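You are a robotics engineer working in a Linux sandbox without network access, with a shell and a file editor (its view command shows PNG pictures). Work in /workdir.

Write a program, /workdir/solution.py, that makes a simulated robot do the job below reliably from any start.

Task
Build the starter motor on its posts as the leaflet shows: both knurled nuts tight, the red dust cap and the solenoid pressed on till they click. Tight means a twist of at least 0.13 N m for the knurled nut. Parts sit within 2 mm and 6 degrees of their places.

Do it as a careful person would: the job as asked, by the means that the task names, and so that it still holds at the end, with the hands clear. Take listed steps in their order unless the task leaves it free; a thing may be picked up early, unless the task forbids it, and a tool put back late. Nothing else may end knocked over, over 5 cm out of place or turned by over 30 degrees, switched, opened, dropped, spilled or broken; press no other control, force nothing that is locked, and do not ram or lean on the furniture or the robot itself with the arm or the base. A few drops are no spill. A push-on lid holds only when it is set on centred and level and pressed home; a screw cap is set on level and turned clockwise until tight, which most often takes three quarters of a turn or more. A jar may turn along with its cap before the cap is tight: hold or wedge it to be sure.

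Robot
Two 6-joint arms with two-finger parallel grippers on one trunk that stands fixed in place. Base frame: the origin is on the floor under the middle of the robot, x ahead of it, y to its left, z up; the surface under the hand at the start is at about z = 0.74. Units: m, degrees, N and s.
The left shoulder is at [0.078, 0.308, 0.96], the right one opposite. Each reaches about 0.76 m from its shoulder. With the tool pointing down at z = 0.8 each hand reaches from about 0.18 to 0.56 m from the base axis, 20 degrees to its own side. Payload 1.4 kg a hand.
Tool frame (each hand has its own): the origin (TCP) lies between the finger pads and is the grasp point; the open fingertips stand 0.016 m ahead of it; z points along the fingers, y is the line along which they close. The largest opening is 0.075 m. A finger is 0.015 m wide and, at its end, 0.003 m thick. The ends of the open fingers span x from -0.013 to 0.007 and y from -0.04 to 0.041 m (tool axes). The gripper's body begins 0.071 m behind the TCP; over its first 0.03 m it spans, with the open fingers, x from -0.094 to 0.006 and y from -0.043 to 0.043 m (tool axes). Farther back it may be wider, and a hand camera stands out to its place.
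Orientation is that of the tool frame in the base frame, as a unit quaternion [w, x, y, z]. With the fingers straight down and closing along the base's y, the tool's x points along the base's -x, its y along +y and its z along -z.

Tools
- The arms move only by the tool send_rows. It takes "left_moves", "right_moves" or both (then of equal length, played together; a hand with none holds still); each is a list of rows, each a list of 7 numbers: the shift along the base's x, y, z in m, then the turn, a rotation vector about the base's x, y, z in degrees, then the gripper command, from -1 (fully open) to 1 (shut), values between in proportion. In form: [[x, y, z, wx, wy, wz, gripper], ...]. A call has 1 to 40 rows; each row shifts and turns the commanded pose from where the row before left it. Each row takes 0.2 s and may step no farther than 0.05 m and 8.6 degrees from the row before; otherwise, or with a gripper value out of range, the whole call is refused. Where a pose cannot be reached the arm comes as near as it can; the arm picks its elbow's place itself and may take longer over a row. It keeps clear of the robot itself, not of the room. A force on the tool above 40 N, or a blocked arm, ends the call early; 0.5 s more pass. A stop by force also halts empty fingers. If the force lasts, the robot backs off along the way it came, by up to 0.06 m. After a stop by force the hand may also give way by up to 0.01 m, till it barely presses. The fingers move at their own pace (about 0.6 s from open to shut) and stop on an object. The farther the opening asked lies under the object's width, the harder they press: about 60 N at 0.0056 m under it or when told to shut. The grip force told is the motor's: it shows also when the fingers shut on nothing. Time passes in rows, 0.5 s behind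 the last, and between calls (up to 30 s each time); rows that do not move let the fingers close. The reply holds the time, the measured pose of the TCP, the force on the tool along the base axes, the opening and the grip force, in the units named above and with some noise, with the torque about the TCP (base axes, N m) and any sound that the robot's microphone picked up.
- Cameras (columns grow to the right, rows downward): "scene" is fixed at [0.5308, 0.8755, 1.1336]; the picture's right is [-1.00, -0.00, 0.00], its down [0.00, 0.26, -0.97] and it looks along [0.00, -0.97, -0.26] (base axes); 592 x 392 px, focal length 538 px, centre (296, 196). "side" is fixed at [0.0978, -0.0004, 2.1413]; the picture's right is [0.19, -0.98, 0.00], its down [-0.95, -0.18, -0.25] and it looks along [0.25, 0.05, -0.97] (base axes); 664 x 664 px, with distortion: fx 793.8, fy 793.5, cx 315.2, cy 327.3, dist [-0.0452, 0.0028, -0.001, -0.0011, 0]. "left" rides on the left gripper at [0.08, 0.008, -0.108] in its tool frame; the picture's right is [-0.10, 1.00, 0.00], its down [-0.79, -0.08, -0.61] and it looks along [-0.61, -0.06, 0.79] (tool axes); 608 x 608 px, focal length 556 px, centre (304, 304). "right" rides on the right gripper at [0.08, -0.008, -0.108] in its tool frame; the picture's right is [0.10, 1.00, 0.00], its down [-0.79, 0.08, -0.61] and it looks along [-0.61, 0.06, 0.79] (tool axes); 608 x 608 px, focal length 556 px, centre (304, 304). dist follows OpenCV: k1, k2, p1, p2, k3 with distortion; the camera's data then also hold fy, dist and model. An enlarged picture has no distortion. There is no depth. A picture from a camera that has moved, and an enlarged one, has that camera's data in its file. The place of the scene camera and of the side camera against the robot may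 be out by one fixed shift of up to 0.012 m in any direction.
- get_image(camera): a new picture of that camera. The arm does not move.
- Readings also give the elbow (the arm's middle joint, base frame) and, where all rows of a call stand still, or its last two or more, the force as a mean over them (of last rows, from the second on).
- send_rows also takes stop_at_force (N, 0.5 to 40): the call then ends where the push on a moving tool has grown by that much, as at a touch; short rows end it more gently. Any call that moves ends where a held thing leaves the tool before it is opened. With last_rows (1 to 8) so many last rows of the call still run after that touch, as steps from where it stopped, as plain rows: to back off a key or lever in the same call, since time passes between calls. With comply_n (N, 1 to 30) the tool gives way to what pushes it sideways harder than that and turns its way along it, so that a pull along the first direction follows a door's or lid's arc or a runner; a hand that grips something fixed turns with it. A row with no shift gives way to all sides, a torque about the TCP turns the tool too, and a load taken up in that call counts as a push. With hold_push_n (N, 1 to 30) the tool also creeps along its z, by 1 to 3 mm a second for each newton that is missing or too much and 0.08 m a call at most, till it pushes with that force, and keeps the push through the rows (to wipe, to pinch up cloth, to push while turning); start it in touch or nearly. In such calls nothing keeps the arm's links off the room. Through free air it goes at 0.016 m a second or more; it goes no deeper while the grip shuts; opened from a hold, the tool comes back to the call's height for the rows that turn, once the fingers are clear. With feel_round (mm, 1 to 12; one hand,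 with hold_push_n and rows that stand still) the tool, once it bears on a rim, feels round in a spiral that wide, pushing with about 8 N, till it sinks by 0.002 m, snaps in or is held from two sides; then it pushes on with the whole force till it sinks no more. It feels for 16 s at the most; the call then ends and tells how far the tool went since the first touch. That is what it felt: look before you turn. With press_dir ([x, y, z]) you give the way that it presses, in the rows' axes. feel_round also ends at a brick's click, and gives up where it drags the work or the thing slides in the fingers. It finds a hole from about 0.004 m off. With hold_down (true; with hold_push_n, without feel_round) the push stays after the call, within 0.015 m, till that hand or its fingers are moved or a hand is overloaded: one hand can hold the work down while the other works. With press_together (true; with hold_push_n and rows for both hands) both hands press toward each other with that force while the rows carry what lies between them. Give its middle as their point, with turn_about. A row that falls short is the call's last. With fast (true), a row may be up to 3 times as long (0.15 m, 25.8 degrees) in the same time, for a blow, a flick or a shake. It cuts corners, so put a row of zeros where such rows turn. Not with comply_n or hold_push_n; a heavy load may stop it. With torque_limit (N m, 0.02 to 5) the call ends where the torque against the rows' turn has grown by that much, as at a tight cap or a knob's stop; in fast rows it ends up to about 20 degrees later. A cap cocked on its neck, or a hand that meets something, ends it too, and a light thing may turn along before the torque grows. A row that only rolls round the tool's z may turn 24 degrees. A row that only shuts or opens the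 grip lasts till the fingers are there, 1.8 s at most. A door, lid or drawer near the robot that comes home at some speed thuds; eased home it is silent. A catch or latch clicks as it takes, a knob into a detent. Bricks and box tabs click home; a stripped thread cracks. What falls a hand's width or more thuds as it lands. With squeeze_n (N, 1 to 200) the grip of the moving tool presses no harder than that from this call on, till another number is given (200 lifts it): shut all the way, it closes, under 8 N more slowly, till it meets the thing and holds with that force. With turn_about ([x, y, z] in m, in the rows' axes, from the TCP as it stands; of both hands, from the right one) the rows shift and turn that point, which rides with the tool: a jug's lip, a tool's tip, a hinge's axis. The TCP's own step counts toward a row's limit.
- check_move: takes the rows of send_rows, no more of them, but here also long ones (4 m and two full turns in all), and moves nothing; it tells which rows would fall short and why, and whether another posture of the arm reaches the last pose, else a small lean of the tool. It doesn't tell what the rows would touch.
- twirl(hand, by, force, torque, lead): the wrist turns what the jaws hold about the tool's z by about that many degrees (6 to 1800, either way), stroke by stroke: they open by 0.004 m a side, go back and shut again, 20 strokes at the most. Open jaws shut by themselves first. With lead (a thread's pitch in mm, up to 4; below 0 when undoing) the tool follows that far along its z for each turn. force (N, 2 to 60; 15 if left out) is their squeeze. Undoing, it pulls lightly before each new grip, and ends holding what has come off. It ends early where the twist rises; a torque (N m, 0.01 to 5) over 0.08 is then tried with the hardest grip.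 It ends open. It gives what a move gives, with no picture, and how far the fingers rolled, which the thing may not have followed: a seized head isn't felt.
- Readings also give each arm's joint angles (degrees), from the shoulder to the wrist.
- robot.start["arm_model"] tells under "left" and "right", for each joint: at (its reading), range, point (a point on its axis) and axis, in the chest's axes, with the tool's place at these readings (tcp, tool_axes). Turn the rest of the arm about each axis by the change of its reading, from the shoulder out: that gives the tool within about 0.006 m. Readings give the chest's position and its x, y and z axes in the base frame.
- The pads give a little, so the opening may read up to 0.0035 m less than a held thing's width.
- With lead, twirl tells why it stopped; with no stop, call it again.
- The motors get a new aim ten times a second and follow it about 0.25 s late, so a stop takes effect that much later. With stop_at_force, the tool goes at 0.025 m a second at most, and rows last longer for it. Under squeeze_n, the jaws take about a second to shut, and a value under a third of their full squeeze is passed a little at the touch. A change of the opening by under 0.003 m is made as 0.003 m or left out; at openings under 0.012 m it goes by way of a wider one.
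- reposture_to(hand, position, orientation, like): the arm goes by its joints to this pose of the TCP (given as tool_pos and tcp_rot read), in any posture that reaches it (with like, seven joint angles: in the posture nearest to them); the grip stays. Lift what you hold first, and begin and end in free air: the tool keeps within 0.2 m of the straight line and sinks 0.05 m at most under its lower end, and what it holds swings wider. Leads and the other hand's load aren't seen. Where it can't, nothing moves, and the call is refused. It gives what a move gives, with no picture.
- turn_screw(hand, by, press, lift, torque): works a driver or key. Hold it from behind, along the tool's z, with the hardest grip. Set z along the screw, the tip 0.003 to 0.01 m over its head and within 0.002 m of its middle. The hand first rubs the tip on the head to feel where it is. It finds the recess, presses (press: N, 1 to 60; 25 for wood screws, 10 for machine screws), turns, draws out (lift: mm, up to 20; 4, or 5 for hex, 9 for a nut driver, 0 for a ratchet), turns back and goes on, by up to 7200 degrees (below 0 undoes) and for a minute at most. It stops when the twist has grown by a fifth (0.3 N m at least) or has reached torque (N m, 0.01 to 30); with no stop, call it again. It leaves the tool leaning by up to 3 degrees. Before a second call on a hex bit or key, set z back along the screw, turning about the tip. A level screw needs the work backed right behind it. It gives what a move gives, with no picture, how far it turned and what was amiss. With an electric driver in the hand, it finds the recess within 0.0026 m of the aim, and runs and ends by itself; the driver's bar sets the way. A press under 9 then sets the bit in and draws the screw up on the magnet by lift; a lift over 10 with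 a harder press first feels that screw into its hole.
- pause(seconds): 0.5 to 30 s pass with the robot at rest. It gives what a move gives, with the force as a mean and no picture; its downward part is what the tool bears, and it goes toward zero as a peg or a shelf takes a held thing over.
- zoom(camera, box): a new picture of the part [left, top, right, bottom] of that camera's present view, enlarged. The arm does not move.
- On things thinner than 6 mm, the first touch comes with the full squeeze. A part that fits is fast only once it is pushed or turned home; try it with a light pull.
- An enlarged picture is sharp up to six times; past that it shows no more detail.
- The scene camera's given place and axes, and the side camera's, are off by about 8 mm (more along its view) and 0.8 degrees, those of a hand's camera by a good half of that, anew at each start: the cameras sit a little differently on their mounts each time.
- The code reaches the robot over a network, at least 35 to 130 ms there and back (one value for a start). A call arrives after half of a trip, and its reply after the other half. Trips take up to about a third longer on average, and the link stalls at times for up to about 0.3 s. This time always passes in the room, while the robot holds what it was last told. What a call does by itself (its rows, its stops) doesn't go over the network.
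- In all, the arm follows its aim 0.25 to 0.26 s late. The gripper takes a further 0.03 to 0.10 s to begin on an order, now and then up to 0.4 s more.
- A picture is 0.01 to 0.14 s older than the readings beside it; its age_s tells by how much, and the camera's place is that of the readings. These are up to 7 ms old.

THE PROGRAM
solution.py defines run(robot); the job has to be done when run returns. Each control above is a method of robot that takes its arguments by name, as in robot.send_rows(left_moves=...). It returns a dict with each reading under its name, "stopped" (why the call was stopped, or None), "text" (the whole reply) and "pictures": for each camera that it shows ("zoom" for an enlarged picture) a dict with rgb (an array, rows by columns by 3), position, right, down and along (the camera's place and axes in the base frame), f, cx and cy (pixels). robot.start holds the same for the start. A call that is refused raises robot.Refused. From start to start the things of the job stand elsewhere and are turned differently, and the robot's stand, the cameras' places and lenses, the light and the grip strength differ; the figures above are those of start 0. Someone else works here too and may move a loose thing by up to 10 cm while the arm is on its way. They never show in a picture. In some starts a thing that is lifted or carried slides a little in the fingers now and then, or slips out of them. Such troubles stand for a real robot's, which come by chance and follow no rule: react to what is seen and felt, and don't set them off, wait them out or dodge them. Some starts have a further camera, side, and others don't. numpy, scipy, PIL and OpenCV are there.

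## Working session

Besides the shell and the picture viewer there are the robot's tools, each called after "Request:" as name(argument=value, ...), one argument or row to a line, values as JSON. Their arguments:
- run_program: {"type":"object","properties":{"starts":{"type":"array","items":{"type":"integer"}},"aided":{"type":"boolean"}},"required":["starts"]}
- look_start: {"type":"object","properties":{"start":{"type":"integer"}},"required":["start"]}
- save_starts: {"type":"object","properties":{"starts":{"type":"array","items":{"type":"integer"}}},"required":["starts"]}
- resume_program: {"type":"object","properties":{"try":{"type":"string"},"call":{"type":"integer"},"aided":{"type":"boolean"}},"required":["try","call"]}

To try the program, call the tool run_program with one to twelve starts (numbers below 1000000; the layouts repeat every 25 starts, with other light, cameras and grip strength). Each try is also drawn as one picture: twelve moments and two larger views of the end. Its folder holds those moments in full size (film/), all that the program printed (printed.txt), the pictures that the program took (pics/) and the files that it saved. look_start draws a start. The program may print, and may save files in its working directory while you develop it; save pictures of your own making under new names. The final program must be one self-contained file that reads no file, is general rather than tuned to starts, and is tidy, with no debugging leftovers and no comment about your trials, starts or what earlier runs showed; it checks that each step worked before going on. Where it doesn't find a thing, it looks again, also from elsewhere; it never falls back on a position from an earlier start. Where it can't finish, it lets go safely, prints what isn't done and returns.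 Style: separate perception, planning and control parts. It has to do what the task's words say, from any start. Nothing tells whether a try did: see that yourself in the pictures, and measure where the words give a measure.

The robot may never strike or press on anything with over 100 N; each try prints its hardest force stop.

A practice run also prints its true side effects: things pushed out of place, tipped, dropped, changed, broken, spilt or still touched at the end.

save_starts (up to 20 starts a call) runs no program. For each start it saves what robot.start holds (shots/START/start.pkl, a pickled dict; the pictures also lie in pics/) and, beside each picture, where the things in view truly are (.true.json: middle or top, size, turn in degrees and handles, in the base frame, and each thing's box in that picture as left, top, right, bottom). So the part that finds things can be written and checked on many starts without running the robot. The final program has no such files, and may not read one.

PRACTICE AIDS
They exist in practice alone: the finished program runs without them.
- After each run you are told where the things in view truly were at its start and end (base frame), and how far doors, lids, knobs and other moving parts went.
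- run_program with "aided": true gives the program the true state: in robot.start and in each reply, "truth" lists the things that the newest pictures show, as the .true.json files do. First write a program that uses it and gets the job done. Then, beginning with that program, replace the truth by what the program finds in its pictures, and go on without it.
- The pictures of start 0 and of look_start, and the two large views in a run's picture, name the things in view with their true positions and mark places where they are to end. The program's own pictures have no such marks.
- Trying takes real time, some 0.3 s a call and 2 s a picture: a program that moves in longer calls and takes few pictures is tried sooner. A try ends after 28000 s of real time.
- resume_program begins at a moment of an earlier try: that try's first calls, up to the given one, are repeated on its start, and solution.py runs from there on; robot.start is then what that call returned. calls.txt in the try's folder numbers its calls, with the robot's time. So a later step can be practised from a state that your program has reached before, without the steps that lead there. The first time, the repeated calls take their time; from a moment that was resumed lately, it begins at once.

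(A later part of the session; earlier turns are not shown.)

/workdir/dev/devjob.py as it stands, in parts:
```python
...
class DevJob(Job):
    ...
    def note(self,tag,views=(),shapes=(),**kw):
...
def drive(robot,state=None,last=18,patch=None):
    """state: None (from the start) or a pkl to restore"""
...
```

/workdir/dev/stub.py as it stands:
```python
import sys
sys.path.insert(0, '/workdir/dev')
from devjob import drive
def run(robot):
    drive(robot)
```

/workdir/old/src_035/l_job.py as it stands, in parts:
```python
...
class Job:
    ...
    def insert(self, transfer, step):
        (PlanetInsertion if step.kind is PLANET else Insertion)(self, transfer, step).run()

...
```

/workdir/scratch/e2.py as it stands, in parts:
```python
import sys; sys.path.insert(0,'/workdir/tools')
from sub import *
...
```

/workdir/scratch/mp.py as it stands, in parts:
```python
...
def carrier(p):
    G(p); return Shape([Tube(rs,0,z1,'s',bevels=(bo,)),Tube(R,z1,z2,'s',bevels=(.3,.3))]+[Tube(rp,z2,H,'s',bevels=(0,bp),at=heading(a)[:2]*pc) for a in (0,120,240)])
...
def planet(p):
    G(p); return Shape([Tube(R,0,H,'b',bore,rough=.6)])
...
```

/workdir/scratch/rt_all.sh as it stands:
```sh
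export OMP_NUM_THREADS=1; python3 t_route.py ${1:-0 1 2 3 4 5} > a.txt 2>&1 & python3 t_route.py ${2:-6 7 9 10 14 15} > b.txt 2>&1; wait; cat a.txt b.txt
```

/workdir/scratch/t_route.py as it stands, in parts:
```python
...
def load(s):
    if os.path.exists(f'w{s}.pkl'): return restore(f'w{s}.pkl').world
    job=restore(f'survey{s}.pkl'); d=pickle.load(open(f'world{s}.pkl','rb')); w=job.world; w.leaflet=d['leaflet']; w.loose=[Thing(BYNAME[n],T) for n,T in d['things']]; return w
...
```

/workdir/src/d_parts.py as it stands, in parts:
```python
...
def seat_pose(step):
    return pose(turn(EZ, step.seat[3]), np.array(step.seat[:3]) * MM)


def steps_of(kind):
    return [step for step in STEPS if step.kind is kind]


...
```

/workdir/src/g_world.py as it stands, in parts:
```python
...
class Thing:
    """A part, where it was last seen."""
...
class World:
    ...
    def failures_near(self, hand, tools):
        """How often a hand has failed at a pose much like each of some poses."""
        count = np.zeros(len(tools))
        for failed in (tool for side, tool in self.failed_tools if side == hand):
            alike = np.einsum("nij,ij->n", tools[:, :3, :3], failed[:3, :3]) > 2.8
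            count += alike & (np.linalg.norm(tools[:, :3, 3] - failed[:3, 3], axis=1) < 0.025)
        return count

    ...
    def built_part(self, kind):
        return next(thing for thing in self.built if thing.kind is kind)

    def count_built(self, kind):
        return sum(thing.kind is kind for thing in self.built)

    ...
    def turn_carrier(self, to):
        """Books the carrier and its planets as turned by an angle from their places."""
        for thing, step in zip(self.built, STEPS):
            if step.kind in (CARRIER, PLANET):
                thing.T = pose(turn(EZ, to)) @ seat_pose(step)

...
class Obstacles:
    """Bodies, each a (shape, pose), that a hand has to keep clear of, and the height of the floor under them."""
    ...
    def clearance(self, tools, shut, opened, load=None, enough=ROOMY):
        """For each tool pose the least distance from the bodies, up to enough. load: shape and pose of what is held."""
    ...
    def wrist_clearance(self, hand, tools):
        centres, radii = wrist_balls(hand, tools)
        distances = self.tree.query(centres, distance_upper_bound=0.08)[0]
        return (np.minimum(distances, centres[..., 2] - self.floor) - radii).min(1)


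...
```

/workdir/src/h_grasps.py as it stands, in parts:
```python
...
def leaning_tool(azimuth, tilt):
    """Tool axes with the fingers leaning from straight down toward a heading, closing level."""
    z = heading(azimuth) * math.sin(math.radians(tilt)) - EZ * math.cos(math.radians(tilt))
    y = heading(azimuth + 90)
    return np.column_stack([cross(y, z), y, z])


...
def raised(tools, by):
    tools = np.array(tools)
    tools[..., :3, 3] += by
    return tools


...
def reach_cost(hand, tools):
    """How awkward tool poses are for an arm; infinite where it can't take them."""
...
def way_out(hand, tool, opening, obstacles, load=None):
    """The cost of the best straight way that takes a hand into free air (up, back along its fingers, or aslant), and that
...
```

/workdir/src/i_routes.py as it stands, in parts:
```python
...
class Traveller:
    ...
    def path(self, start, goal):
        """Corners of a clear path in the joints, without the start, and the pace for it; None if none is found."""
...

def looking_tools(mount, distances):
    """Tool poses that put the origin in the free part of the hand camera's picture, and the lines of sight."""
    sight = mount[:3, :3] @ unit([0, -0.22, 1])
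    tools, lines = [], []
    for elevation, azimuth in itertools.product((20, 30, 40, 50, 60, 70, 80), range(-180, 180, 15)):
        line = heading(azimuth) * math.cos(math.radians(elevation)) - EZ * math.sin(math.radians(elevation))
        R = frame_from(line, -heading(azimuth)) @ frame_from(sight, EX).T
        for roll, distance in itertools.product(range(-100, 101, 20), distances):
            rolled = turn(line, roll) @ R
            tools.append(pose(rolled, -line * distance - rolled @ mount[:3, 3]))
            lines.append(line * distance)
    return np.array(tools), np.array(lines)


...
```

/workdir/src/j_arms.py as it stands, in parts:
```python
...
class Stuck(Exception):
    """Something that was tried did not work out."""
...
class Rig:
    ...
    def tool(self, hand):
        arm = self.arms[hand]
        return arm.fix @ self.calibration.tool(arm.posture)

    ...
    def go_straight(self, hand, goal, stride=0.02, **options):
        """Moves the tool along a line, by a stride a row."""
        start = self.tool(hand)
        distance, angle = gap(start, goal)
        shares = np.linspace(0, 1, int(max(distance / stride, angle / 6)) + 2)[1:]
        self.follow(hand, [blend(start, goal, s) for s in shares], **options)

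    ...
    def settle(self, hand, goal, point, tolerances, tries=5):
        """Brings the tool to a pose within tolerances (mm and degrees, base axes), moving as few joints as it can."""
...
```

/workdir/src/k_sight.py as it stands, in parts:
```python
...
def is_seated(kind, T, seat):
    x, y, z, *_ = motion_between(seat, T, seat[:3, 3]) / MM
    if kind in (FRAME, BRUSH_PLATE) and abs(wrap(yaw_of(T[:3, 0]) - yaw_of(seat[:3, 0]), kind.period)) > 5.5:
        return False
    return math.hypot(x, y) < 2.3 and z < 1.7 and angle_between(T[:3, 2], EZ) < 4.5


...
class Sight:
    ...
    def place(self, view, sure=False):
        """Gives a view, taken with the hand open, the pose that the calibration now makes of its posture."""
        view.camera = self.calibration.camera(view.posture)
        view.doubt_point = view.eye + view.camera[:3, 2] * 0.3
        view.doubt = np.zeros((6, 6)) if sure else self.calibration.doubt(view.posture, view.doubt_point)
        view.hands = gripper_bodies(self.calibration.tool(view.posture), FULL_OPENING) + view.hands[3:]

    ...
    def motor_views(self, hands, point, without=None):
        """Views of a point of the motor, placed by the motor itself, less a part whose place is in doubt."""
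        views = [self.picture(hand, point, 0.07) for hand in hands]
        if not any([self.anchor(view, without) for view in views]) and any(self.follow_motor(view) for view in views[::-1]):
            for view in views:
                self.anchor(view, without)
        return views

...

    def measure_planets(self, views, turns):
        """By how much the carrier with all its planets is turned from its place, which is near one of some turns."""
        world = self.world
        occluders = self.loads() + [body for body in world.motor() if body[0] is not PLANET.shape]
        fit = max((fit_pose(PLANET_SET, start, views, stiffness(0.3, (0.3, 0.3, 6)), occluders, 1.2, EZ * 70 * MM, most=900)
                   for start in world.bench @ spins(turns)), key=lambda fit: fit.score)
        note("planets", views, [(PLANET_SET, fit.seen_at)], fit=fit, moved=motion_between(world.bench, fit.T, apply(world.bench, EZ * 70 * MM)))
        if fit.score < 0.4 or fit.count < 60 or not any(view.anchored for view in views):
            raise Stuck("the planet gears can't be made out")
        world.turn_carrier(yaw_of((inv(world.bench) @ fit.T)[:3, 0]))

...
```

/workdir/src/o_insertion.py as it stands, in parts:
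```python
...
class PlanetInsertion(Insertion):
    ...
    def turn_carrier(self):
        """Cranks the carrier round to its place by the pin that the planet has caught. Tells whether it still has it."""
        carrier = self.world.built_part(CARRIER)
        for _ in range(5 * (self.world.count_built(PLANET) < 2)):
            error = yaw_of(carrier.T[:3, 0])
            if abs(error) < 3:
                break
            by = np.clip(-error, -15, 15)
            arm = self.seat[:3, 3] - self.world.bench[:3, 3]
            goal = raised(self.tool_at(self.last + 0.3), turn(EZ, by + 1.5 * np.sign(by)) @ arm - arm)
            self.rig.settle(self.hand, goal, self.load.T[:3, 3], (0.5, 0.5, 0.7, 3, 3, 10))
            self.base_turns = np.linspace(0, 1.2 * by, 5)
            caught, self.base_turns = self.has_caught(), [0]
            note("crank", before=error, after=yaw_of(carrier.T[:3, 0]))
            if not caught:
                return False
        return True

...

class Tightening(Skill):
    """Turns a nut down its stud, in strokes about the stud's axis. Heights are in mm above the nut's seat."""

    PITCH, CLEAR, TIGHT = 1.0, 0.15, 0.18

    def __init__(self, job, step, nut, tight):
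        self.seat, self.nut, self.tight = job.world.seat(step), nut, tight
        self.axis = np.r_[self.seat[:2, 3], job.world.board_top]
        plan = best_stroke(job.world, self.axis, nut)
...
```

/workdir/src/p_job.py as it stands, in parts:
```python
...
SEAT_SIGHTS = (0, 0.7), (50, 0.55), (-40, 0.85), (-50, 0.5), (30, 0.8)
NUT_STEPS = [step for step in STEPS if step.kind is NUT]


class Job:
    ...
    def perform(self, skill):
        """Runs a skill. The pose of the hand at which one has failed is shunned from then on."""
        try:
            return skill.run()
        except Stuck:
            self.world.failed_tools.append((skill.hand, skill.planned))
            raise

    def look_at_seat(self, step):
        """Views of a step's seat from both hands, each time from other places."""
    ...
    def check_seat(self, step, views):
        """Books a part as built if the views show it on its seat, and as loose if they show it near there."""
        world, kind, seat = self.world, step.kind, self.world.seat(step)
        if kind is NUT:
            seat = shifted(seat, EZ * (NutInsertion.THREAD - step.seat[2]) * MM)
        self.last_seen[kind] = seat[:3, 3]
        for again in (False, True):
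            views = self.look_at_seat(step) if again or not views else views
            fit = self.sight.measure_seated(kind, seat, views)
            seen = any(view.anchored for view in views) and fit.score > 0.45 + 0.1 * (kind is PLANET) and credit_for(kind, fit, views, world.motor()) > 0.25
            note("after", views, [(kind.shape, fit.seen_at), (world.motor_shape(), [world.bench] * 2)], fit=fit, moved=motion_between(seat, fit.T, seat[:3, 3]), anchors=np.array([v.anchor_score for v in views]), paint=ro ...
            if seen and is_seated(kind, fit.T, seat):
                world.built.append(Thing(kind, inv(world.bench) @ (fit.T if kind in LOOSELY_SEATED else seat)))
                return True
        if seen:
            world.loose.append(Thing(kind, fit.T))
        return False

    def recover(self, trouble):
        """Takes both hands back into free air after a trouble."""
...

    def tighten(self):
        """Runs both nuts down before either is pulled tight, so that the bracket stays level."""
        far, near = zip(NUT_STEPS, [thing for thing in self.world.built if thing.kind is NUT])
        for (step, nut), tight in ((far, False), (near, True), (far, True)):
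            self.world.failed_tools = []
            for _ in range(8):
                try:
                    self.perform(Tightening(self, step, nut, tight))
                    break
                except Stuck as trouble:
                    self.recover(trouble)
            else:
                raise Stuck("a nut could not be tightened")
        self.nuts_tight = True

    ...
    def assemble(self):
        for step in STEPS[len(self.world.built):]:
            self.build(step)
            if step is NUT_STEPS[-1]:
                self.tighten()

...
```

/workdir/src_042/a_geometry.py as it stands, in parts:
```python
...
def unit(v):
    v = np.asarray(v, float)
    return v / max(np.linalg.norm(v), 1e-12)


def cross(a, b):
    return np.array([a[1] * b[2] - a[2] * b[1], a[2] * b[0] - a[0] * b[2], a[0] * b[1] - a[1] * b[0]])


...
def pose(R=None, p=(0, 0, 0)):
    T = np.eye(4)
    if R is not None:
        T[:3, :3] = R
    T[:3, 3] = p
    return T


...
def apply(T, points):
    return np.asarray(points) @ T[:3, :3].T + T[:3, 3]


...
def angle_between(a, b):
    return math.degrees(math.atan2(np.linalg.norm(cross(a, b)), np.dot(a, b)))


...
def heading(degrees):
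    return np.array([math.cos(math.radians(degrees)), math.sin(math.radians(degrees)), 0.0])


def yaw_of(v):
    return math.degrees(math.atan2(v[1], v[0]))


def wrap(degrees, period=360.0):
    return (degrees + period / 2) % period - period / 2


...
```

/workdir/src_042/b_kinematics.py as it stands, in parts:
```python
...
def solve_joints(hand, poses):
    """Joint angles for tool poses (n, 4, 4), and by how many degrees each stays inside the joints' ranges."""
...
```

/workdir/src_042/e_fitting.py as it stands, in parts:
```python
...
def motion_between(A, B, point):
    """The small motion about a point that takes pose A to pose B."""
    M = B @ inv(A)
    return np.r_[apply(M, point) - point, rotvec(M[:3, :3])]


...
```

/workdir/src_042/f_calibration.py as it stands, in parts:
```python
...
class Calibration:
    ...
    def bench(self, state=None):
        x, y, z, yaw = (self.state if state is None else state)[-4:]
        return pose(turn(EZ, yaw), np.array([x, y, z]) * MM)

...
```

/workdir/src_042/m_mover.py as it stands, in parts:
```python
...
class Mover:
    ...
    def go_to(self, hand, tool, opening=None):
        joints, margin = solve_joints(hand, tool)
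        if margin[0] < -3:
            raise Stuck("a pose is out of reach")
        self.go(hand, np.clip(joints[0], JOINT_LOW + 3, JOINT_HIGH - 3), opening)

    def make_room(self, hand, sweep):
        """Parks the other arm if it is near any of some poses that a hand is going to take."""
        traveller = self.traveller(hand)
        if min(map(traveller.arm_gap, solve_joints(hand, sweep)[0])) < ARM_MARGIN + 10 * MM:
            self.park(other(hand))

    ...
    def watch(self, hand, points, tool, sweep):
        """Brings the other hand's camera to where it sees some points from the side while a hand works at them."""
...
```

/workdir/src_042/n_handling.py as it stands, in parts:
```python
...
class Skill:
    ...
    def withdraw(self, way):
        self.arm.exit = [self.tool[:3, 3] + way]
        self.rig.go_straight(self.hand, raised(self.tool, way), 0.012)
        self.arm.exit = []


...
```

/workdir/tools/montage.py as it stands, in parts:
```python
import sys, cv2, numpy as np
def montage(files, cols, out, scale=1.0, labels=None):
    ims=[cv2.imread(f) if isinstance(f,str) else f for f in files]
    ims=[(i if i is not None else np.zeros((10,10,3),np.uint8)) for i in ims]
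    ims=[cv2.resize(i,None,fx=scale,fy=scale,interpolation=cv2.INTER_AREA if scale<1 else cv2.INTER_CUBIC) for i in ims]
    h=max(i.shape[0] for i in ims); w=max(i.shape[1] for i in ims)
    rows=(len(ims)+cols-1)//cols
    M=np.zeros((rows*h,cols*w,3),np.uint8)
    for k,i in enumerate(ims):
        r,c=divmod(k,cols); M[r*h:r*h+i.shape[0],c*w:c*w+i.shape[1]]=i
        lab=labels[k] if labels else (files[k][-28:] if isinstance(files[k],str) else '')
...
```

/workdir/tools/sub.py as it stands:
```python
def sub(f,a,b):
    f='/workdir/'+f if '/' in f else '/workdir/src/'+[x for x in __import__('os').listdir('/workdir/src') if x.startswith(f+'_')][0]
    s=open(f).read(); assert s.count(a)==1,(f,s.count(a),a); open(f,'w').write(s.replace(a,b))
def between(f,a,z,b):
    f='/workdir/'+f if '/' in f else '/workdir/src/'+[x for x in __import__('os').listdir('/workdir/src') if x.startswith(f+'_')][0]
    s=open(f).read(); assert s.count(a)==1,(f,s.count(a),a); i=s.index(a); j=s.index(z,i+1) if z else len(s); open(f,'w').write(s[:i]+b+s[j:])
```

```bash
cd /workdir && cat > /tmp/e5.py <<'EOF'
import sys; sys.path.insert(0,'/workdir/tools')
from sub import *
sub('i','''def looking_tools(''','''# A push on the side of a planet: the hand's pose with one fingertip just behind the planet, the direction of the
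# push, how far it is to the touch, and the hand's straight way from there into free air.
Nudge = namedtuple("Nudge", "cost hand tool opening ahead slack way")


def nudge_options(world, planet, sense, count=5000):
    """Pushes on a planet that turn the carrier in a sense, from among many that are drawn at random. They lack their way."""
    rng, middle = np.random.default_rng(0), apply(world.bench, planet.middle)
    outward = unit((middle - world.bench[:3, 3]) * [1, 1, 0])
    ahead, openings, sides = sense * cross(EZ, outward), rng.choice([0, 45, 60], count) * MM, rng.choice([-1, 1], count)
    skew, tilt, behind, out = rng.uniform((-35, -40, 10 * MM, -7 * MM), (35, 40, 13 * MM, 3 * MM), (count, 4)).T
    tools = np.array([pose(leaning_tool(*angles)) for angles in zip(yaw_of(outward) + skew + rng.choice([0, 180], count), tilt)])
    tips = middle + np.outer(out, outward) - np.outer(behind, ahead) + np.outer(5.4 * np.abs(np.sin(np.radians(tilt))) - 0.7, EZ * MM)
    tools[:, :3, 3] = tips - tools[:, :3, 2] * 16 * MM - tools[:, :3, 1] * (sides * (openings / 2 + 1.35 * MM))[:, None]
    own, rest = Obstacles([(PLANET.shape, world.bench @ planet.T)]), world.obstacles(without=planet)

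    def room(obstacles, rows, shift):
        return obstacles.clearance(raised(tools[rows], shift * MM), openings[rows], openings[rows], enough=3 * MM)

    for hand in HANDS:
        costs = reach_cost(hand, tools) + 2 * world.failures_near(hand, tools)
        rows = np.flatnonzero((costs < 8) & (solve_joints(hand, tools)[0][:, 2] > LEAST_ELBOW) & (rest.wrist_clearance(hand, tools) > 5 * MM))
        if len(rows):
            slack, spare = room(own, rows, 0), np.minimum(room(rest, rows, 0), room(rest, rows, 4 * ahead))
            gain = slack - np.max([room(own, rows, ahead + miss) for miss in (1.5 * EZ, outward, -outward)], 0)
            for k in np.flatnonzero((slack > 1.2 * MM) & (slack < 2.5 * MM) & (spare > 0.8 * MM) & (gain > 0.4 * MM)):
                cost = costs[rows[k]] + 2 * MM / spare[k] - gain[k] / MM
                yield Nudge(cost, hand, tools[rows[k]], openings[rows[k]], ahead, slack[k], None)


def best_nudge(world, sense):
    options = [nudge for thing in world.built if thing.kind is PLANET for nudge in nudge_options(world, thing, sense)]
    obstacles = [world.obstacles()]
    for nudge in sorted(options, key=lambda nudge: nudge.cost)[:60]:
        way = way_out(nudge.hand, nudge.tool, nudge.opening, obstacles)[1]
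        if way is not None:
            return nudge._replace(way=way)
    return None


def looking_tools(''')
EOF
python3 /tmp/e5.py; cd scratch; cat > t_nudge.py <<'EOF'
import sys,glob,re; sys.path.insert(0,'/workdir/dev')
import os; os.chdir('/workdir/scratch')
from devjob import *
for d in sorted(glob.glob('/workdir/runs/043_start*'))[int(sys.argv[1])::2]:
    w=pickle.load(open(d+'/s7.pkl','rb'))['world']; w.failed_tools=[]
    for to in (8,-8):
        w.turn_carrier(to); t=time.time(); n=best_nudge(w,-np.sign(to))
        print(d[14:],to,n and ('%.2f'%n.cost,n.hand,'open %.0f'%(n.opening/MM),'tilt %.0f'%angle_between(n.tool[:3,2],-EZ),'slack %.1f'%(n.slack/MM),(n.way/MM).round().tolist(),'room %.1f'%(w.obstacles().clearance(n.tool[None],n.opening,n.opening)[0]/MM), 'skew %.0f'%angle_between(n.tool[:3,1],n.ahead)),'%.1fs'%(time.time()-t),flush=True)
EOF
export OMP_NUM_THREADS=1; (timeout 150 python3 t_nudge.py 0 > a.txt 2>&1 & timeout 150 python3 t_nudge.py 1 > b.txt 2>&1; wait); cat a.txt b.txt
```

```text
043_start25 8 ('0.82', 'right', 'open 60', 'tilt 38', 'slack 1.3', [0.0, 0.0, 28.0], 'room 1.3', 'skew 178') 4.3s
043_start25 -8 None 4.4s
043_start27 8 ('0.74', 'right', 'open 60', 'tilt 38', 'slack 1.3', [0.0, 0.0, 28.0], 'room 1.3', 'skew 178') 6.8s
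043_start27 -8 None 6.5s
043_start29 8 ('0.73', 'right', 'open 60', 'tilt 38', 'slack 1.3', [0.0, 0.0, 28.0], 'room 1.3', 'skew 178') 7.1s
043_start29 -8 None 7.0s
043_start32 8 ('0.75', 'right', 'open 60', 'tilt 38', 'slack 1.3', [0.0, 0.0, 28.0], 'room 1.3', 'skew 178') 8.9s
043_start32 -8 ('1.28', 'left', 'open 60', 'tilt 35', 'slack 2.4', [0.0, 0.0, 55.0], 'room 1.2', 'skew 10') 9.2s
043_start35 8 ('0.86', 'right', 'open 60', 'tilt 38', 'slack 1.3', [0.0, 0.0, 28.0], 'room 1.3', 'skew 178') 4.6s
043_start35 -8 None 4.8s
043_start45 8 ('0.71', 'right', 'open 60', 'tilt 38', 'slack 1.3', [0.0, 0.0, 28.0], 'room 1.3', 'skew 178') 8.9s
043_start45 -8 ('1.46', 'left', 'open 60', 'tilt 35', 'slack 2.4', [0.0, 0.0, 55.0], 'room 1.2', 'skew 10') 8.8s
043_start26 8 ('0.76', 'right', 'open 60', 'tilt 38', 'slack 1.3', [0.0, 0.0, 28.0], 'room 1.3', 'skew 178') 7.3s
043_start26 -8 ('1.35', 'left', 'open 60', 'tilt 35', 'slack 2.4', [0.0, 0.0, 55.0], 'room 1.2', 'skew 10') 7.3s
043_start28 8 None 5.8s
043_start28 -8 None 5.8s
043_start30 8 ('0.77', 'right', 'open 60', 'tilt 38', 'slack 1.3', [0.0, 0.0, 28.0], 'room 1.3', 'skew 178') 7.1s
043_start30 -8 ('1.39', 'left', 'open 60', 'tilt 35', 'slack 2.4', [0.0, 0.0, 55.0], 'room 1.2', 'skew 10') 7.2s
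043_start34 8 ('0.73', 'right', 'open 60', 'tilt 38', 'slack 1.3', [0.0, 0.0, 28.0], 'room 1.3', 'skew 178') 7.2s
043_start34 -8 None 7.0s
043_start40 8 None 4.3s
043_start40 -8 None 4.8s
043_start46 8 ('0.78', 'right', 'open 60', 'tilt 38', 'slack 1.3', [0.0, 0.0, 28.0], 'room 1.3', 'skew 178') 8.6s
043_start46 -8 ('1.20', 'left', 'open 60', 'tilt 35', 'slack 2.4', [0.0, 0.0, 55.0], 'room 1.2', 'skew 10') 8.6s
```

```bash
cd /workdir/scratch; cat > t_nudge2.py <<'EOF'
import sys,glob,re; sys.path.insert(0,'/workdir/dev')
import os; os.chdir('/workdir/scratch')
from devjob import *
world=pickle.load(open('/workdir/runs/043_start28/s7.pkl','rb'))['world']; world.failed_tools=[]; print(world.bench[:3,3],yaw_of(world.bench[:3,0]))
count=12000
for to in (8,-8):
  world.turn_carrier(to); sense=-np.sign(to)
  for planet in [t for t in world.built if t.kind is PLANET]:
    rng, middle = np.random.default_rng(0), apply(world.bench, planet.middle)
    outward = unit((middle - world.bench[:3, 3]) * [1, 1, 0])
    ahead, openings, sides = sense * cross(EZ, outward), rng.choice([0, 45, 60,75], count) * MM, rng.choice([-1, 1], count)
    skew, tilt, behind, out,dip = rng.uniform((-180, -55, 9 * MM, -7 * MM,2.5), (180, 55, 16 * MM, 5 * MM,5), (count, 5)).T
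    tools = np.array([pose(leaning_tool(*angles)) for angles in zip(yaw_of(outward) + skew, tilt)])
    tips = middle + np.outer(out, outward) - np.outer(behind, ahead) + np.outer(5.4 * np.abs(np.sin(np.radians(tilt))) +4-dip, EZ * MM)
    tools[:, :3, 3] = tips - tools[:, :3, 2] * 16 * MM - tools[:, :3, 1] * (sides * (openings / 2 + 1.35 * MM))[:, None]
    own, rest = Obstacles([(PLANET.shape, world.bench @ planet.T)]), world.obstacles(without=planet)
    def room(obstacles, rows, shift):
        return obstacles.clearance(raised(tools[rows], shift * MM), openings[rows], openings[rows], enough=3 * MM)
    for hand in HANDS:
        costs = reach_cost(hand, tools); rows = np.flatnonzero((costs < 4) & (solve_joints(hand, tools)[0][:, 2] > LEAST_ELBOW) & (rest.wrist_clearance(hand, tools) > 5 * MM)); n=[len(rows)]
        if not len(rows): continue
        slack=room(own, rows, 0); ok=(slack>1*MM)&(slack<2.5*MM); rows,slack=rows[ok],slack[ok]; n.append(len(rows))
        gain = slack - np.max([room(own, rows, ahead + miss) for miss in (1. * EZ, .7*outward, -.7*outward)], 0); ok=gain>.3*MM; rows,slack,gain=rows[ok],slack[ok],gain[ok]; n.append(len(rows))
        if not len(rows): continue
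        spare=np.minimum(room(rest, rows, 0), room(rest, rows, 3 * ahead)); n.append((spare>.8*MM).sum()); print(to,round(yaw_of(planet.middle)),hand,n)
        for k in np.argsort(-spare)[:3]:
            r=rows[k]
            if spare[k]>.8*MM: print('    spare %.1f slack %.1f gain %.2f cost %.1f skew %.0f tilt %.0f behind %.1f out %.1f dip %.1f open %.0f side %d'%(spare[k]/MM,slack[k]/MM,gain[k]/MM,costs[r],skew[r],tilt[r],behind[r]/MM,out[r]/MM,dip[r],openings[r]/MM,sides[r]))
EOF
python3 t_nudge2.py
```

```text
[0.43 0.15 0.75] -0.19728038230361383
8 8 left [6059, 1178, 570, np.int64(1)]
    spare 2.2 slack 1.6 gain 0.33 cost 0.1 skew -38 tilt 48 behind 11.0 out -1.1 dip 3.7 open 75 side -1
8 8 right [721, 88, 59, np.int64(0)]
8 128 left [6236, 1172, 605, np.int64(1)]
    spare 1.0 slack 1.4 gain 0.35 cost 0.2 skew 168 tilt 47 behind 13.4 out -6.6 dip 2.8 open 60 side 1
8 128 right [1133, 331, 91, np.int64(6)]
    spare 2.5 slack 1.6 gain 0.38 cost 0.3 skew -10 tilt 55 behind 11.3 out 0.3 dip 3.1 open 75 side -1
    spare 2.1 slack 1.2 gain 0.60 cost 0.3 skew -18 tilt 54 behind 10.7 out 1.4 dip 2.8 open 45 side -1
    spare 1.6 slack 2.3 gain 0.43 cost 0.2 skew -29 tilt 54 behind 11.1 out -1.9 dip 2.9 open 45 side -1
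8 -112 left [5927, 1035, 920, np.int64(5)]
    spare 2.5 slack 1.8 gain 0.31 cost 0.3 skew 32 tilt 52 behind 13.0 out -1.9 dip 2.5 open 60 side -1
    spare 1.5 slack 1.1 gain 0.63 cost 0.3 skew 24 tilt 51 behind 10.6 out -2.8 dip 3.4 open 75 side 1
    spare 1.5 slack 1.1 gain 0.39 cost 0.2 skew 44 tilt 53 behind 14.6 out -1.4 dip 3.1 open 75 side -1
8 -112 right [1063, 180, 134, np.int64(3)]
    spare 1.2 slack 1.7 gain 0.86 cost 0.5 skew -166 tilt 34 behind 10.6 out -6.0 dip 2.7 open 45 side 1
    spare 1.1 slack 2.2 gain 0.71 cost 0.2 skew 153 tilt 28 behind 15.1 out -4.6 dip 2.9 open 45 side 1
    spare 1.0 slack 1.9 gain 0.56 cost 0.0 skew 170 tilt 40 behind 13.8 out -6.9 dip 3.8 open 60 side 1
-8 -8 left [5922, 964, 546, np.int64(0)]
-8 -8 right [1023, 276, 71, np.int64(0)]
-8 112 left [6138, 1065, 772, np.int64(6)]
    spare 1.6 slack 1.9 gain 0.41 cost 0.1 skew -161 tilt 33 behind 14.6 out -6.3 dip 3.5 open 60 side -1
    spare 1.5 slack 1.0 gain 0.76 cost 0.1 skew -149 tilt 40 behind 14.0 out -4.1 dip 2.7 open 45 side -1
    spare 1.0 slack 2.0 gain 0.83 cost 0.1 skew 175 tilt 31 behind 11.9 out -6.3 dip 4.0 open 75 side -1
-8 112 right [738, 78, 40, np.int64(4)]
    spare 2.4 slack 1.3 gain 0.86 cost 0.2 skew -10 tilt 55 behind 11.3 out 0.3 dip 3.1 open 75 side -1
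    spare 1.5 slack 1.5 gain 0.51 cost 0.2 skew -23 tilt 54 behind 11.6 out -2.4 dip 3.2 open 45 side 1
    spare 1.4 slack 2.3 gain 0.41 cost 0.1 skew -29 tilt 49 behind 13.6 out -1.6 dip 3.8 open 45 side 1
-8 -128 left [6210, 1259, 769, np.int64(1)]
    spare 1.9 slack 1.5 gain 0.42 cost 0.3 skew 32 tilt 44 behind 11.8 out -0.3 dip 4.7 open 75 side 1
-8 -128 right [1170, 230, 150, np.int64(0)]
```

```bash
cd /workdir && cat > /tmp/e6.py <<'EOF'
import sys; sys.path.insert(0,'/workdir/tools')
from sub import *
between('i','''# A push on the side of a planet''','''def best_nudge''','''# A push on the side of a planet: the hand's pose with one fingertip a little behind the planet, the direction of
# the push, and the hand's straight way from there into free air.
Nudge = namedtuple("Nudge", "cost hand tool opening ahead way")
NUDGE_SLACK = 1.7 * MM


def nudge_options(world, planet, sense, count=4000):
    """Pushes on a planet that turn the carrier in a sense, from among many that are drawn at random. They lack their way."""
    rng, top = np.random.default_rng(0), apply(world.bench @ planet.T, EZ * PLANET.height)
    outward = unit((top - world.bench[:3, 3]) * [1, 1, 0])
    ahead, openings, sides = sense * cross(EZ, outward), rng.choice([45, 60, 72], count) * MM, rng.choice([-1, 1], count)
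    skew, tilt, out, dip = rng.uniform((-40, 25, -7 * MM, 3.2 * MM), (40, 60, 2 * MM, 5 * MM), (count, 4)).T
    tools = np.array([pose(leaning_tool(*angles)) for angles in zip(yaw_of(outward) + skew, tilt * rng.choice([-1, 1], count))])
    tips = top + np.outer(out, outward) - 12 * MM * ahead + np.outer(5.4 * MM * np.sin(np.radians(tilt)) - dip, EZ)
    tools[:, :3, 3] = tips - tools[:, :3, 2] * 16 * MM - tools[:, :3, 1] * (sides * (openings / 2 + 1.35 * MM))[:, None]
    own, rest = Obstacles([(PLANET.shape, world.bench @ planet.T)]), world.obstacles(without=planet)

    def room(obstacles, shift):
        return obstacles.clearance(raised(tools, shift * MM), openings, openings, enough=4 * MM)

    for _ in range(2):
        tools = raised(tools, np.outer(room(own, 0) - NUDGE_SLACK, ahead))
    fitting = (np.abs(room(own, 0) - NUDGE_SLACK) < 0.3 * MM) & (room(rest, 0) > MM)
    tools, openings = tools[fitting], openings[fitting]
    if fitting.any():
        spare = np.minimum(room(rest, 0), room(rest, 4 * ahead))
        gain = NUDGE_SLACK - np.max([room(own, ahead + miss) for miss in (EZ, 0.7 * outward, -0.7 * outward)], 0)
        for hand in HANDS:
            costs = reach_cost(hand, tools) + 2 * world.failures_near(hand, tools) + 2 * MM / np.maximum(spare, 1e-4) - 1.5 * gain / MM
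            usable = (spare > 0.8 * MM) & (gain > 0.35 * MM) & (costs < 8) & (solve_joints(hand, tools)[0][:, 2] > LEAST_ELBOW)
            for k in np.flatnonzero(usable & (rest.wrist_clearance(hand, tools) > 5 * MM)):
                yield Nudge(costs[k], hand, tools[k], openings[k], ahead, None)


''')
EOF
python3 /tmp/e6.py; cd scratch; sed -i "s/'slack %.1f'%(n.slack\/MM),/'spare %.1f'%(w.obstacles(without=min((t for t in w.built if t.kind is PLANET),key=lambda t:Obstacles([(PLANET.shape,w.bench@t.T)]).clearance(raised(n.tool,n.ahead*2*MM)[None],n.opening,n.opening)[0])).clearance(n.tool[None],n.opening,n.opening)[0]\/MM),/" t_nudge.py
export OMP_NUM_THREADS=1; (timeout 100 python3 t_nudge.py 0 > a.txt 2>&1 & timeout 100 python3 t_nudge.py 1 > b.txt 2>&1; wait); cat a.txt b.txt
```

```text
043_start25 8 ('0.17', 'left', 'open 72', 'tilt 55', 'spare 2.2', [0.0, 0.0, 28.0], 'room 1.7', 'skew 168') 4.3s
043_start25 -8 ('0.17', 'left', 'open 60', 'tilt 58', 'spare 1.8', [0.0, 0.0, 28.0], 'room 1.7', 'skew 14') 4.2s
043_start27 8 ('0.19', 'left', 'open 72', 'tilt 55', 'spare 2.2', [0.0, 0.0, 28.0], 'room 1.7', 'skew 168') 4.2s
043_start27 -8 ('0.17', 'right', 'open 72', 'tilt 49', 'spare 1.9', [0.0, 0.0, 40.0], 'room 1.7', 'skew 15') 4.5s
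043_start29 8 ('0.19', 'right', 'open 72', 'tilt 53', 'spare 2.0', [0.0, 0.0, 28.0], 'room 1.7', 'skew 178') 4.4s
043_start29 -8 ('0.16', 'right', 'open 72', 'tilt 49', 'spare 1.9', [0.0, 0.0, 40.0], 'room 1.7', 'skew 15') 4.2s
043_start32 8 ('0.15', 'left', 'open 72', 'tilt 55', 'spare 2.2', [0.0, 0.0, 28.0], 'room 1.7', 'skew 168') 4.1s
043_start32 -8 ('0.13', 'left', 'open 60', 'tilt 58', 'spare 1.8', [0.0, 0.0, 28.0], 'room 1.7', 'skew 14') 4.2s
043_start35 8 ('0.20', 'left', 'open 72', 'tilt 55', 'spare 2.2', [0.0, 0.0, 28.0], 'room 1.7', 'skew 168') 4.1s
043_start35 -8 ('0.18', 'right', 'open 72', 'tilt 49', 'spare 1.9', [0.0, 0.0, 40.0], 'room 1.7', 'skew 15') 4.3s
043_start45 8 ('0.15', 'right', 'open 72', 'tilt 53', 'spare 2.0', [0.0, 0.0, 28.0], 'room 1.7', 'skew 178') 4.2s
043_start45 -8 ('0.14', 'right', 'open 72', 'tilt 49', 'spare 1.9', [0.0, 0.0, 40.0], 'room 1.7', 'skew 15') 4.3s
043_start26 8 ('0.16', 'left', 'open 72', 'tilt 55', 'spare 2.2', [0.0, 0.0, 28.0], 'room 1.7', 'skew 168') 4.5s
043_start26 -8 ('0.14', 'left', 'open 60', 'tilt 58', 'spare 1.8', [0.0, 0.0, 28.0], 'room 1.7', 'skew 14') 4.3s
043_start28 8 ('0.26', 'right', 'open 60', 'tilt 55', 'spare 1.6', [0.0, 0.0, 28.0], 'room 1.6', 'skew 173') 4.1s
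043_start28 -8 ('0.12', 'right', 'open 72', 'tilt 49', 'spare 1.9', [0.0, 0.0, 40.0], 'room 1.7', 'skew 15') 4.2s
043_start30 8 ('0.16', 'left', 'open 72', 'tilt 55', 'spare 2.2', [0.0, 0.0, 28.0], 'room 1.7', 'skew 168') 4.3s
043_start30 -8 ('0.15', 'left', 'open 60', 'tilt 58', 'spare 1.8', [0.0, 0.0, 28.0], 'room 1.7', 'skew 14') 4.5s
043_start34 8 ('0.19', 'left', 'open 72', 'tilt 55', 'spare 2.2', [0.0, 0.0, 28.0], 'room 1.7', 'skew 168') 4.4s
043_start34 -8 ('0.22', 'left', 'open 60', 'tilt 58', 'spare 1.8', [0.0, 0.0, 28.0], 'room 1.7', 'skew 14') 4.9s
043_start40 8 ('0.23', 'left', 'open 72', 'tilt 55', 'spare 2.2', [0.0, 0.0, 28.0], 'room 1.7', 'skew 168') 4.2s
043_start40 -8 ('0.16', 'right', 'open 72', 'tilt 49', 'spare 1.9', [0.0, 0.0, 40.0], 'room 1.7', 'skew 15') 4.2s
043_start46 8 ('0.18', 'left', 'open 60', 'tilt 58', 'spare 1.7', [0.0, 0.0, 40.0], 'room 1.7', 'skew 166') 4.4s
043_start46 -8 ('0.09', 'left', 'open 60', 'tilt 58', 'spare 1.8', [0.0, 0.0, 28.0], 'room 1.7', 'skew 14') 4.5s
```

```bash
cd /workdir && cat > /tmp/e7.py <<'EOF'
import sys; sys.path.insert(0,'/workdir/tools')
from sub import *
sub('o','''class Tightening(Skill):''','''class Nudging(Skill):
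    """Turns the carrier toward its place, by pushing a planet round with one fingertip."""

    def __init__(self, job):
        self.sense = -np.sign(job.world.carrier_turn)
        self.nudge = best_nudge(job.world, self.sense)
        if self.nudge is None:
            raise Stuck("there is no way to turn the planet carrier")
        super().__init__(job, self.nudge.hand)
        self.planned, self.watchers = self.nudge.tool, [self.hand]
        self.centre = apply(self.world.bench, PLANET_SET.middle * EZ)
        self.point = apply(inv(self.planned), self.centre)

    def left_to_turn(self):
        self.sight.measure_planets(self.sight.motor_views(self.watchers, self.centre))
        return -self.sense * self.world.carrier_turn

    def approach(self):
        rig, hand, way = self.rig, self.hand, self.nudge.way
        sweep = np.array([raised(self.planned, way), self.planned])
        self.mover.make_room(hand, sweep)
        self.mover.go_to(hand, sweep[0], self.nudge.opening)
        points = self.centre + np.array([heading(a) * 17 + EZ * 5 for a in range(0, 360, 45)]) * MM
        self.watchers = self.mover.watch(hand, points, self.planned, sweep)
        self.arm.exit = [sweep[0, :3, 3]]
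        for goal in (raised(self.planned, unit(way) * 12 * MM), raised(self.planned, unit(way) * 6 * MM), self.planned):
            self.left_to_turn()
            rig.go_straight(hand, goal, 0.006, rest=2, free=True)
            rig.settle(hand, goal, self.point, (0.8, 0.8, 0.9, 2, 2, 1.5), 5)

    def run(self):
        rig, hand, ahead, way = self.rig, self.hand, self.nudge.ahead, self.nudge.way
        self.approach()
        for _ in range(10):
            left = self.left_to_turn()
            pushed = motion_between(self.planned, self.tool, self.centre)[:3] @ ahead
            note("nudge", left=left, pushed=pushed / MM)
            if left < 2 or pushed > NUDGE_SLACK + 5 * MM:
                break
            pushed += np.clip(0.6 * math.radians(left) * PIN_CIRCLE, 0.6, 1.2) * MM
            rig.settle(hand, raised(self.planned, ahead * pushed), self.point, (0.45, 0.45, 0.9, 2, 2, 1.5), 3)
        rig.go_straight(hand, raised(self.tool, unit(way) * 3 * MM - ahead * 2 * MM), 0.004, rest=1)
        self.withdraw(way)


class Tightening(Skill):''')
sub('k','''    def measure_planets(self, views, turns):
        """By how much the carrier with all its planets is turned from its place, which is near one of some turns."""
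        world = self.world
''','''    def measure_planets(self, views):
        """Measures by how much the carrier, with all its planets on, is turned from its place."""
        world, turns = self.world, self.world.carrier_turn + np.arange(-12, 13, 6)
''')
sub('k','''    return math.hypot(x, y) < 2.3 and z''','''    return math.hypot(x, y) < (6 if kind is PLANET else 2.3) and z''')
sub('p','''                world.built.append(Thing(kind, inv(world.bench) @ (fit.T if kind in LOOSELY_SEATED else seat)))
''','''                world.built.append(Thing(kind, inv(world.bench) @ (fit.T if kind in LOOSELY_SEATED else seat)))
                if kind is PLANET:
                    world.turn_carrier(wrap(yaw_of(world.built[-1].middle), CARRIER.period))
''')
sub('p','''NUT_STEPS = [step for step in STEPS if step.kind is NUT]
''','')
sub('p','''zip(NUT_STEPS, ''','''zip(steps_of(NUT), ''')
sub('p','''            if step is NUT_STEPS[-1]:
''','''            if step is steps_of(PLANET)[-1]:
                self.set_carrier()
            if step is steps_of(NUT)[-1]:
''')
sub('p','''    def tighten(self):''','''    def set_carrier(self):
        """Turns the carrier back to its place, where putting on the planets has moved it."""
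        for attempt in range(7):
            try:
                self.sight.measure_planets(self.look_at_seat(*steps_of(CARRIER)))
                if abs(self.world.carrier_turn) < 3.5 + 0.3 * attempt:
                    return
                self.perform(Nudging(self))
            except Stuck as trouble:
                self.recover(trouble)
        if abs(self.world.carrier_turn) > 6:
            raise Stuck("the planet carrier could not be turned to its place")

    def tighten(self):''')
sub('o','''        carrier = self.world.built_part(CARRIER)
        for _ in range(5 * (self.world.count_built(PLANET) < 2)):
            error = yaw_of(carrier.T[:3, 0])
''','''        for _ in range(5 * (self.world.count_built(PLANET) < 2)):
            error = self.world.carrier_turn
''')
sub('o','''after=yaw_of(carrier.T[:3, 0]))''','''after=self.world.carrier_turn)''')
EOF
python3 /tmp/e7.py; grep -n "next(s for s in STEPS" src/*.py; grep -n "STEP s7\|STEP nuts\|STEP s17\|STEP s12 " runs/043_start26/notes.txt runs/043_start45/notes.txt runs/043_start30/notes.txt
cat > solution.py <<'EOF'
import sys
sys.path.insert(0, '/workdir/dev')
from devjob import drive
def run(robot):
    drive(robot, '/workdir/runs/043_start26/s7.pkl', last=8, patch=lambda job: job.set_carrier())
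EOF
```

```text
src/g_world.py:110:        ideal = seat_pose(next(s for s in STEPS if s.kind is step.base))
runs/043_start26/notes.txt:244:STEP s7 call 499 t 1006 real 2051 in calls 1367 cpu 234 MB 346
runs/043_start26/notes.txt:338:STEP s12 call 685 t 1266 real 2600 in calls 1884 cpu 263 MB 346
runs/043_start26/notes.txt:379:STEP nuts call 769 t 1379 real 2815 in calls 2088 cpu 274 MB 346
runs/043_start26/notes.txt:490:STEP s17 call 1080 t 1854 real 4083 in calls 3332 cpu 299 MB 346
runs/043_start45/notes.txt:257:STEP s7 call 446 t 734 real 1611 in calls 968 cpu 179 MB 330
runs/043_start45/notes.txt:340:STEP s12 call 608 t 961 real 1975 in calls 1295 cpu 209 MB 330
runs/043_start30/notes.txt:217:STEP s7 call 415 t 782 real 1603 in calls 918 cpu 204 MB 348
runs/043_start30/notes.txt:305:STEP s12 call 594 t 1031 real 2020 in calls 1295 cpu 236 MB 348
runs/043_start30/notes.txt:356:STEP nuts call 698 t 1178 real 2421 in calls 1683 cpu 248 MB 348
```

Request:
resume_program(
  try="043_start26",
  call=499,
)

```text
start 26: the program ran to its end; ended at 1142 s after 102 calls; force stops 1, the hardest at 42 N; side effects: none; picture: runs/044_start26/film.png
truly, at the start (base frame, m): pinion drive middle [0.481, -0.22, 0.773], turned 127.0 degrees; shift fork middle [0.557, 0.219, 0.76], turned 133.0 degrees; ring gear middle [0.329, 0.314, 0.75], turned -25.0 degrees; planet carrier middle [0.453, -0.318, 0.753], turned -165.0 degrees; planet gear middle [0.558, -0.277, 0.756], turned -31.0 degrees; planet gear middle [0.614, -0.178, 0.747], turned -90.0 degrees; planet gear middle [0.544, -0.238, 0.756], turned 28.0 degrees; gear cover plate middle [0.511, 0.336, 0.746], turned -177.0 degrees; starter armature middle [0.626, -0.011, 0.791],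 turned -21.0 degrees; field frame middle [0.631, 0.083, 0.786], turned 178.0 degrees; brush plate middle [0.415, 0.101, 0.759], turned -88.0 degrees; end bracket middle [0.389, 0.22, 0.764], turned 89.0 degrees; solenoid plunger middle [0.274, -0.272, 0.762], turned 109.0 degrees; return spring middle [0.517, -0.174, 0.763], turned 177.0 degrees; knurled nut middle [0.638, -0.268, 0.746], turned 7.0 degrees; knurled nut middle [0.309, 0.032, 0.758], turned 48.0 degrees
truly, at the end (base frame, m): pinion drive middle [0.427, 0.005, 0.785], turned 93.0 degrees; shift fork middle [0.427, -0.023, 0.807], turned -90.0 degrees; ring gear middle [0.427, 0.005, 0.817], turned 116.0 degrees; planet carrier middle [0.427, 0.004, 0.79], turned 31.0 degrees; planet gear middle [0.419, 0.016, 0.819], turned 37.0 degrees; planet gear middle [0.42, -0.007, 0.819], turned 109.0 degrees; planet gear middle [0.44, 0.005, 0.819], turned -111.0 degrees; gear cover plate middle [0.426, 0.005, 0.83], turned 92.0 degrees; starter armature middle [0.626, -0.011, 0.791], turned -21.0 degrees; field frame middle [0.631, 0.083, 0.786], turned 178.0 degrees; brush plate middle [0.415, 0.101, 0.759], turned -88.0 degrees; end bracket middle [0.389, 0.22, 0.764], turned 89.0 degrees; solenoid plunger middle [0.274, -0.272, 0.762], turned 109.0 degrees; return spring middle [0.517, -0.174, 0.763], turned 177.0 degrees; knurled nut middle [0.638, -0.268, 0.746], turned 7.0 degrees; knurled nut middle [0.309, 0.032, 0.758], turned 48.0 degrees
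```

```bash
cd /workdir && cat runs/044_start26/notes.txt | cut -c1-170 | head -40
```

```text
236 1022.7 planets score [0.66 0.57] n [186 203] moved [ 0.08  0.05 -0.03 -0.06 -0.02  7.23]
237 1041.5 planets score [0.73 0.59] n [128 246] moved [-0.13  0.18  0.14  0.05  0.02  8.5 ]
238 1049.3 planets score [0.6 0.6] n [ 68 234] moved [-0.14  0.12  0.22  0.03  0.01  8.45]
239 1056.8 planets score [0.   0.62] n [  0 225] moved [-0.25  0.11  0.15  0.    0.01  8.23]
240 1059.9 planets score [0.   0.61] n [  0 216] moved [-0.26  0.08  0.11  0.01  0.05  7.96]
241 1059.9 nudge left 7.9630092633146985 pushed -0.5206905049257023
242 1063.6 planets score [0.   0.59] n [  0 217] moved [-0.25  0.11  0.16 -0.01  0.03  8.19]
243 1063.6 nudge left 8.185353061437151 pushed 0.7903847299224485
244 1067.2 planets score [0.   0.56] n [  0 211] moved [-0.2   0.01  0.06  0.04  0.04  8.19]
245 1067.2 nudge left 8.191548465835854 pushed 2.2159184395702427
246 1070.9 planets score [0.   0.52] n [  0 212] moved [-0.25 -0.03 -0.    0.02  0.05  8.66]
247 1070.9 nudge left 8.662978222821243 pushed 3.4110927416785635
248 1074.6 planets score [0.   0.48] n [  0 205] moved [-0.09 -0.02  0.    0.    0.    6.82]
249 1074.6 nudge left 6.815218969594192 pushed 3.543801146227612
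250 1078.3 planets score [0.   0.47] n [  0 203] moved [-0.1  -0.04 -0.04 -0.02  0.07  6.93]
251 1078.3 nudge left 6.926656974975665 pushed 4.139627626512256
252 1079.9 planets score [0.   0.52] n [  0 202] moved [-0.1  -0.02 -0.01  0.01 -0.02 -0.25]
253 1079.9 nudge left -0.2524912294916363 pushed 4.738328358990599
254 1098.4 planets score [0.62 0.65] n [228 214] moved [-0.17 -0.03  0.03 -0.04 -0.07  0.16]
STEP s7 call 570 t 1098 real 120 in calls 108 cpu 12 MB 247
255 1098.4 == kind gear cover plate hand left cost 2.2 tilt 50.0 lift 0.0 direct True
256 1104.7 locate score [0.77] n [379] moved [ 1.01 -0.54  0.49  0.27 -0.03  0.02] paint 0.78
257 1108.7 at grip miss [ 0.33  0.12  0.34 -0.11  0.1   0.08]
258 1110.3 shut width 0.0191 miss [ 0.25  0.23  0.18 -0.11  0.12 -0.01]
259 1131.8 load score [0.78 0.82] n [365 282] anchors [0.81 0.74] moved [-0.11  0.64  0.93 -0.33  0.18  0.18]
260 1131.8 miss miss [-0.13 -0.76 -7.66  0.36  0.04 -0.41] foot [ 0.92  0.31 84.66]
261 1136.8 load score [0.78 0.86] n [366 284] anchors [0.8  0.76] moved [-0.02 -0.03 -0.01  0.08 -0.09  0.04]
262 1136.8 miss miss [-0.13  0.61 -0.04  0.57  0.1  -0.03] foot [ 0.93 -1.06 77.04]
263 1138.3 swing foot [ 0.76 -1.18 75.98] strain [-0.02  0.68 -0.34  0.4   0.04 -0.3 ]
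264 1139.4 swing foot [-0.9  -0.28 71.57] strain [ 0.03  0.51 -0.33  0.21  0.11 -0.18]
265 1141.7 after score [0.79 0.8 ] n [289 327] moved [-0.7  -0.07 -0.26  0.    0.18  1.78] anchors [0.8 0.7] paint 0.83
STEP s8 call 601 t 1142 real 166 in calls 152 cpu 15 MB 271
STEP end call 601 t 1142 real 166 in calls 152 cpu 15 MB 271
```

```bash
cd /workdir && cat > /tmp/e8.py <<'EOF'
import sys; sys.path.insert(0,'/workdir/tools')
from sub import *
sub('g','seat_pose(next(s for s in STEPS if s.kind is step.base))','seat_pose(*steps_of(step.base))')
EOF
python3 /tmp/e8.py; cp dev/stub.py solution.py; cd scratch && ls w*.pkl world*.pkl 2>/dev/null | tr '\n' ' '; timeout 570 sh rt_all.sh
```

```text
w11.pkl w12.pkl w16.pkl w17.pkl w18.pkl w19.pkl w20.pkl w21.pkl w23.pkl w8.pkl world0.pkl world0.pkl world1.pkl world1.pkl world10.pkl world10.pkl world14.pkl world14.pkl world15.pkl world15.pkl world2.pkl world2.pkl world3.pkl world3.pkl world4.pkl world4.pkl world5.pkl world5.pkl world6.pkl world6.pkl world7.pkl world7.pkl world9.pkl world9.pkl 207 MB 0 [479.  10.] 33s pinio(492,-342 t90):r5.4 4s | fork(687,-175 t0):r1.9>r3.1 3s | ring(322,230 t0):l4.2 1s | frame(719,211 t90):l2.6>r1.6 5s | solen(583,0 t90):r2.7>r2.0 5s
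213 MB 1 [419.   4.] 35s fork(550,217 t0):l1.8>l2.6 5s | plane(604,-180 t90):r4.0>r4.1>r4.5 10s
213 MB 2 [436.  51.] 30s pinio(488,-282 t90):r4.3 1s | plane(576,-95 t0):r6.2 0s | frame(634,294 t15):l1.5>l0.7 6s
215 MB 3 [432. 152.] 32s sprin(631,229 t90):l2.7* 2s
215 MB 4 [414.  55.] 105s frame(530,301 t180):l1.2>[solenoid l2.1 to [349. -65.] t90]*[return spring r1.6 to [ 334. -200.] t0]*[solenoid r2.0 to [349. 205.] t0]*l1.1> 76s | cap(423,-263 t180):r2.7>r1.8 9s
220 MB 5 [436.   2.] 46s fork(573,20 t0):r6.6* 7s | plane(571,147 t0):[field frame l1.0 to [371. 122.] t0]*l6.5 16s | sprin(622,-17 t90):NONE 3s
200 MB 6 [430. 109.] 36s fork(601,145 t0):l3.3*>l2.5 8s | carri(474,-213 t76):r4.3 2s | solen(583,-224 t90):r1.8>r1.4 5s
223 MB 7 [383.   6.] 32s solen(585,-207 t85):r5.5* 5s
223 MB 9 [423.  52.] 37s plane(582,-12 t0):[field frame l1.0 to [ 461. -114.] t0]*l8.5*>l4.2 16s | plung(264,-200 t90):r2.8>r1.7 2s
228 MB 10 [466.  53.] 31s frame(696,122 t90):l2.3>r3.1 5s
228 MB 14 [430. 104.] 90s ring(635,273 t0):l2.0>l2.5 4s | frame(597,193 t180):[brush plate l1.9 to [350. 224.] t0]*[brush plate l1.9 to [350. 224.] t0]*[brush plate l1.9 to [350. 224.] t0]*[brush plate l1.9 to [350. 224.] t0]*[brush plate l1.9 to [350. 224.] t0]* 62s | nut(277,-84 t180):r3.9>r2.4 5s
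228 MB 15 [480. 108.] 33s fork(689,324 t0):l1.9>l2.7 4s | plane(349,-211 t0):l7.3 1s | frame(709,132 t90):l3.5>r2.3>l1.0 8s | solen(639,-60 t90):r1.8>r2.0 4s
```

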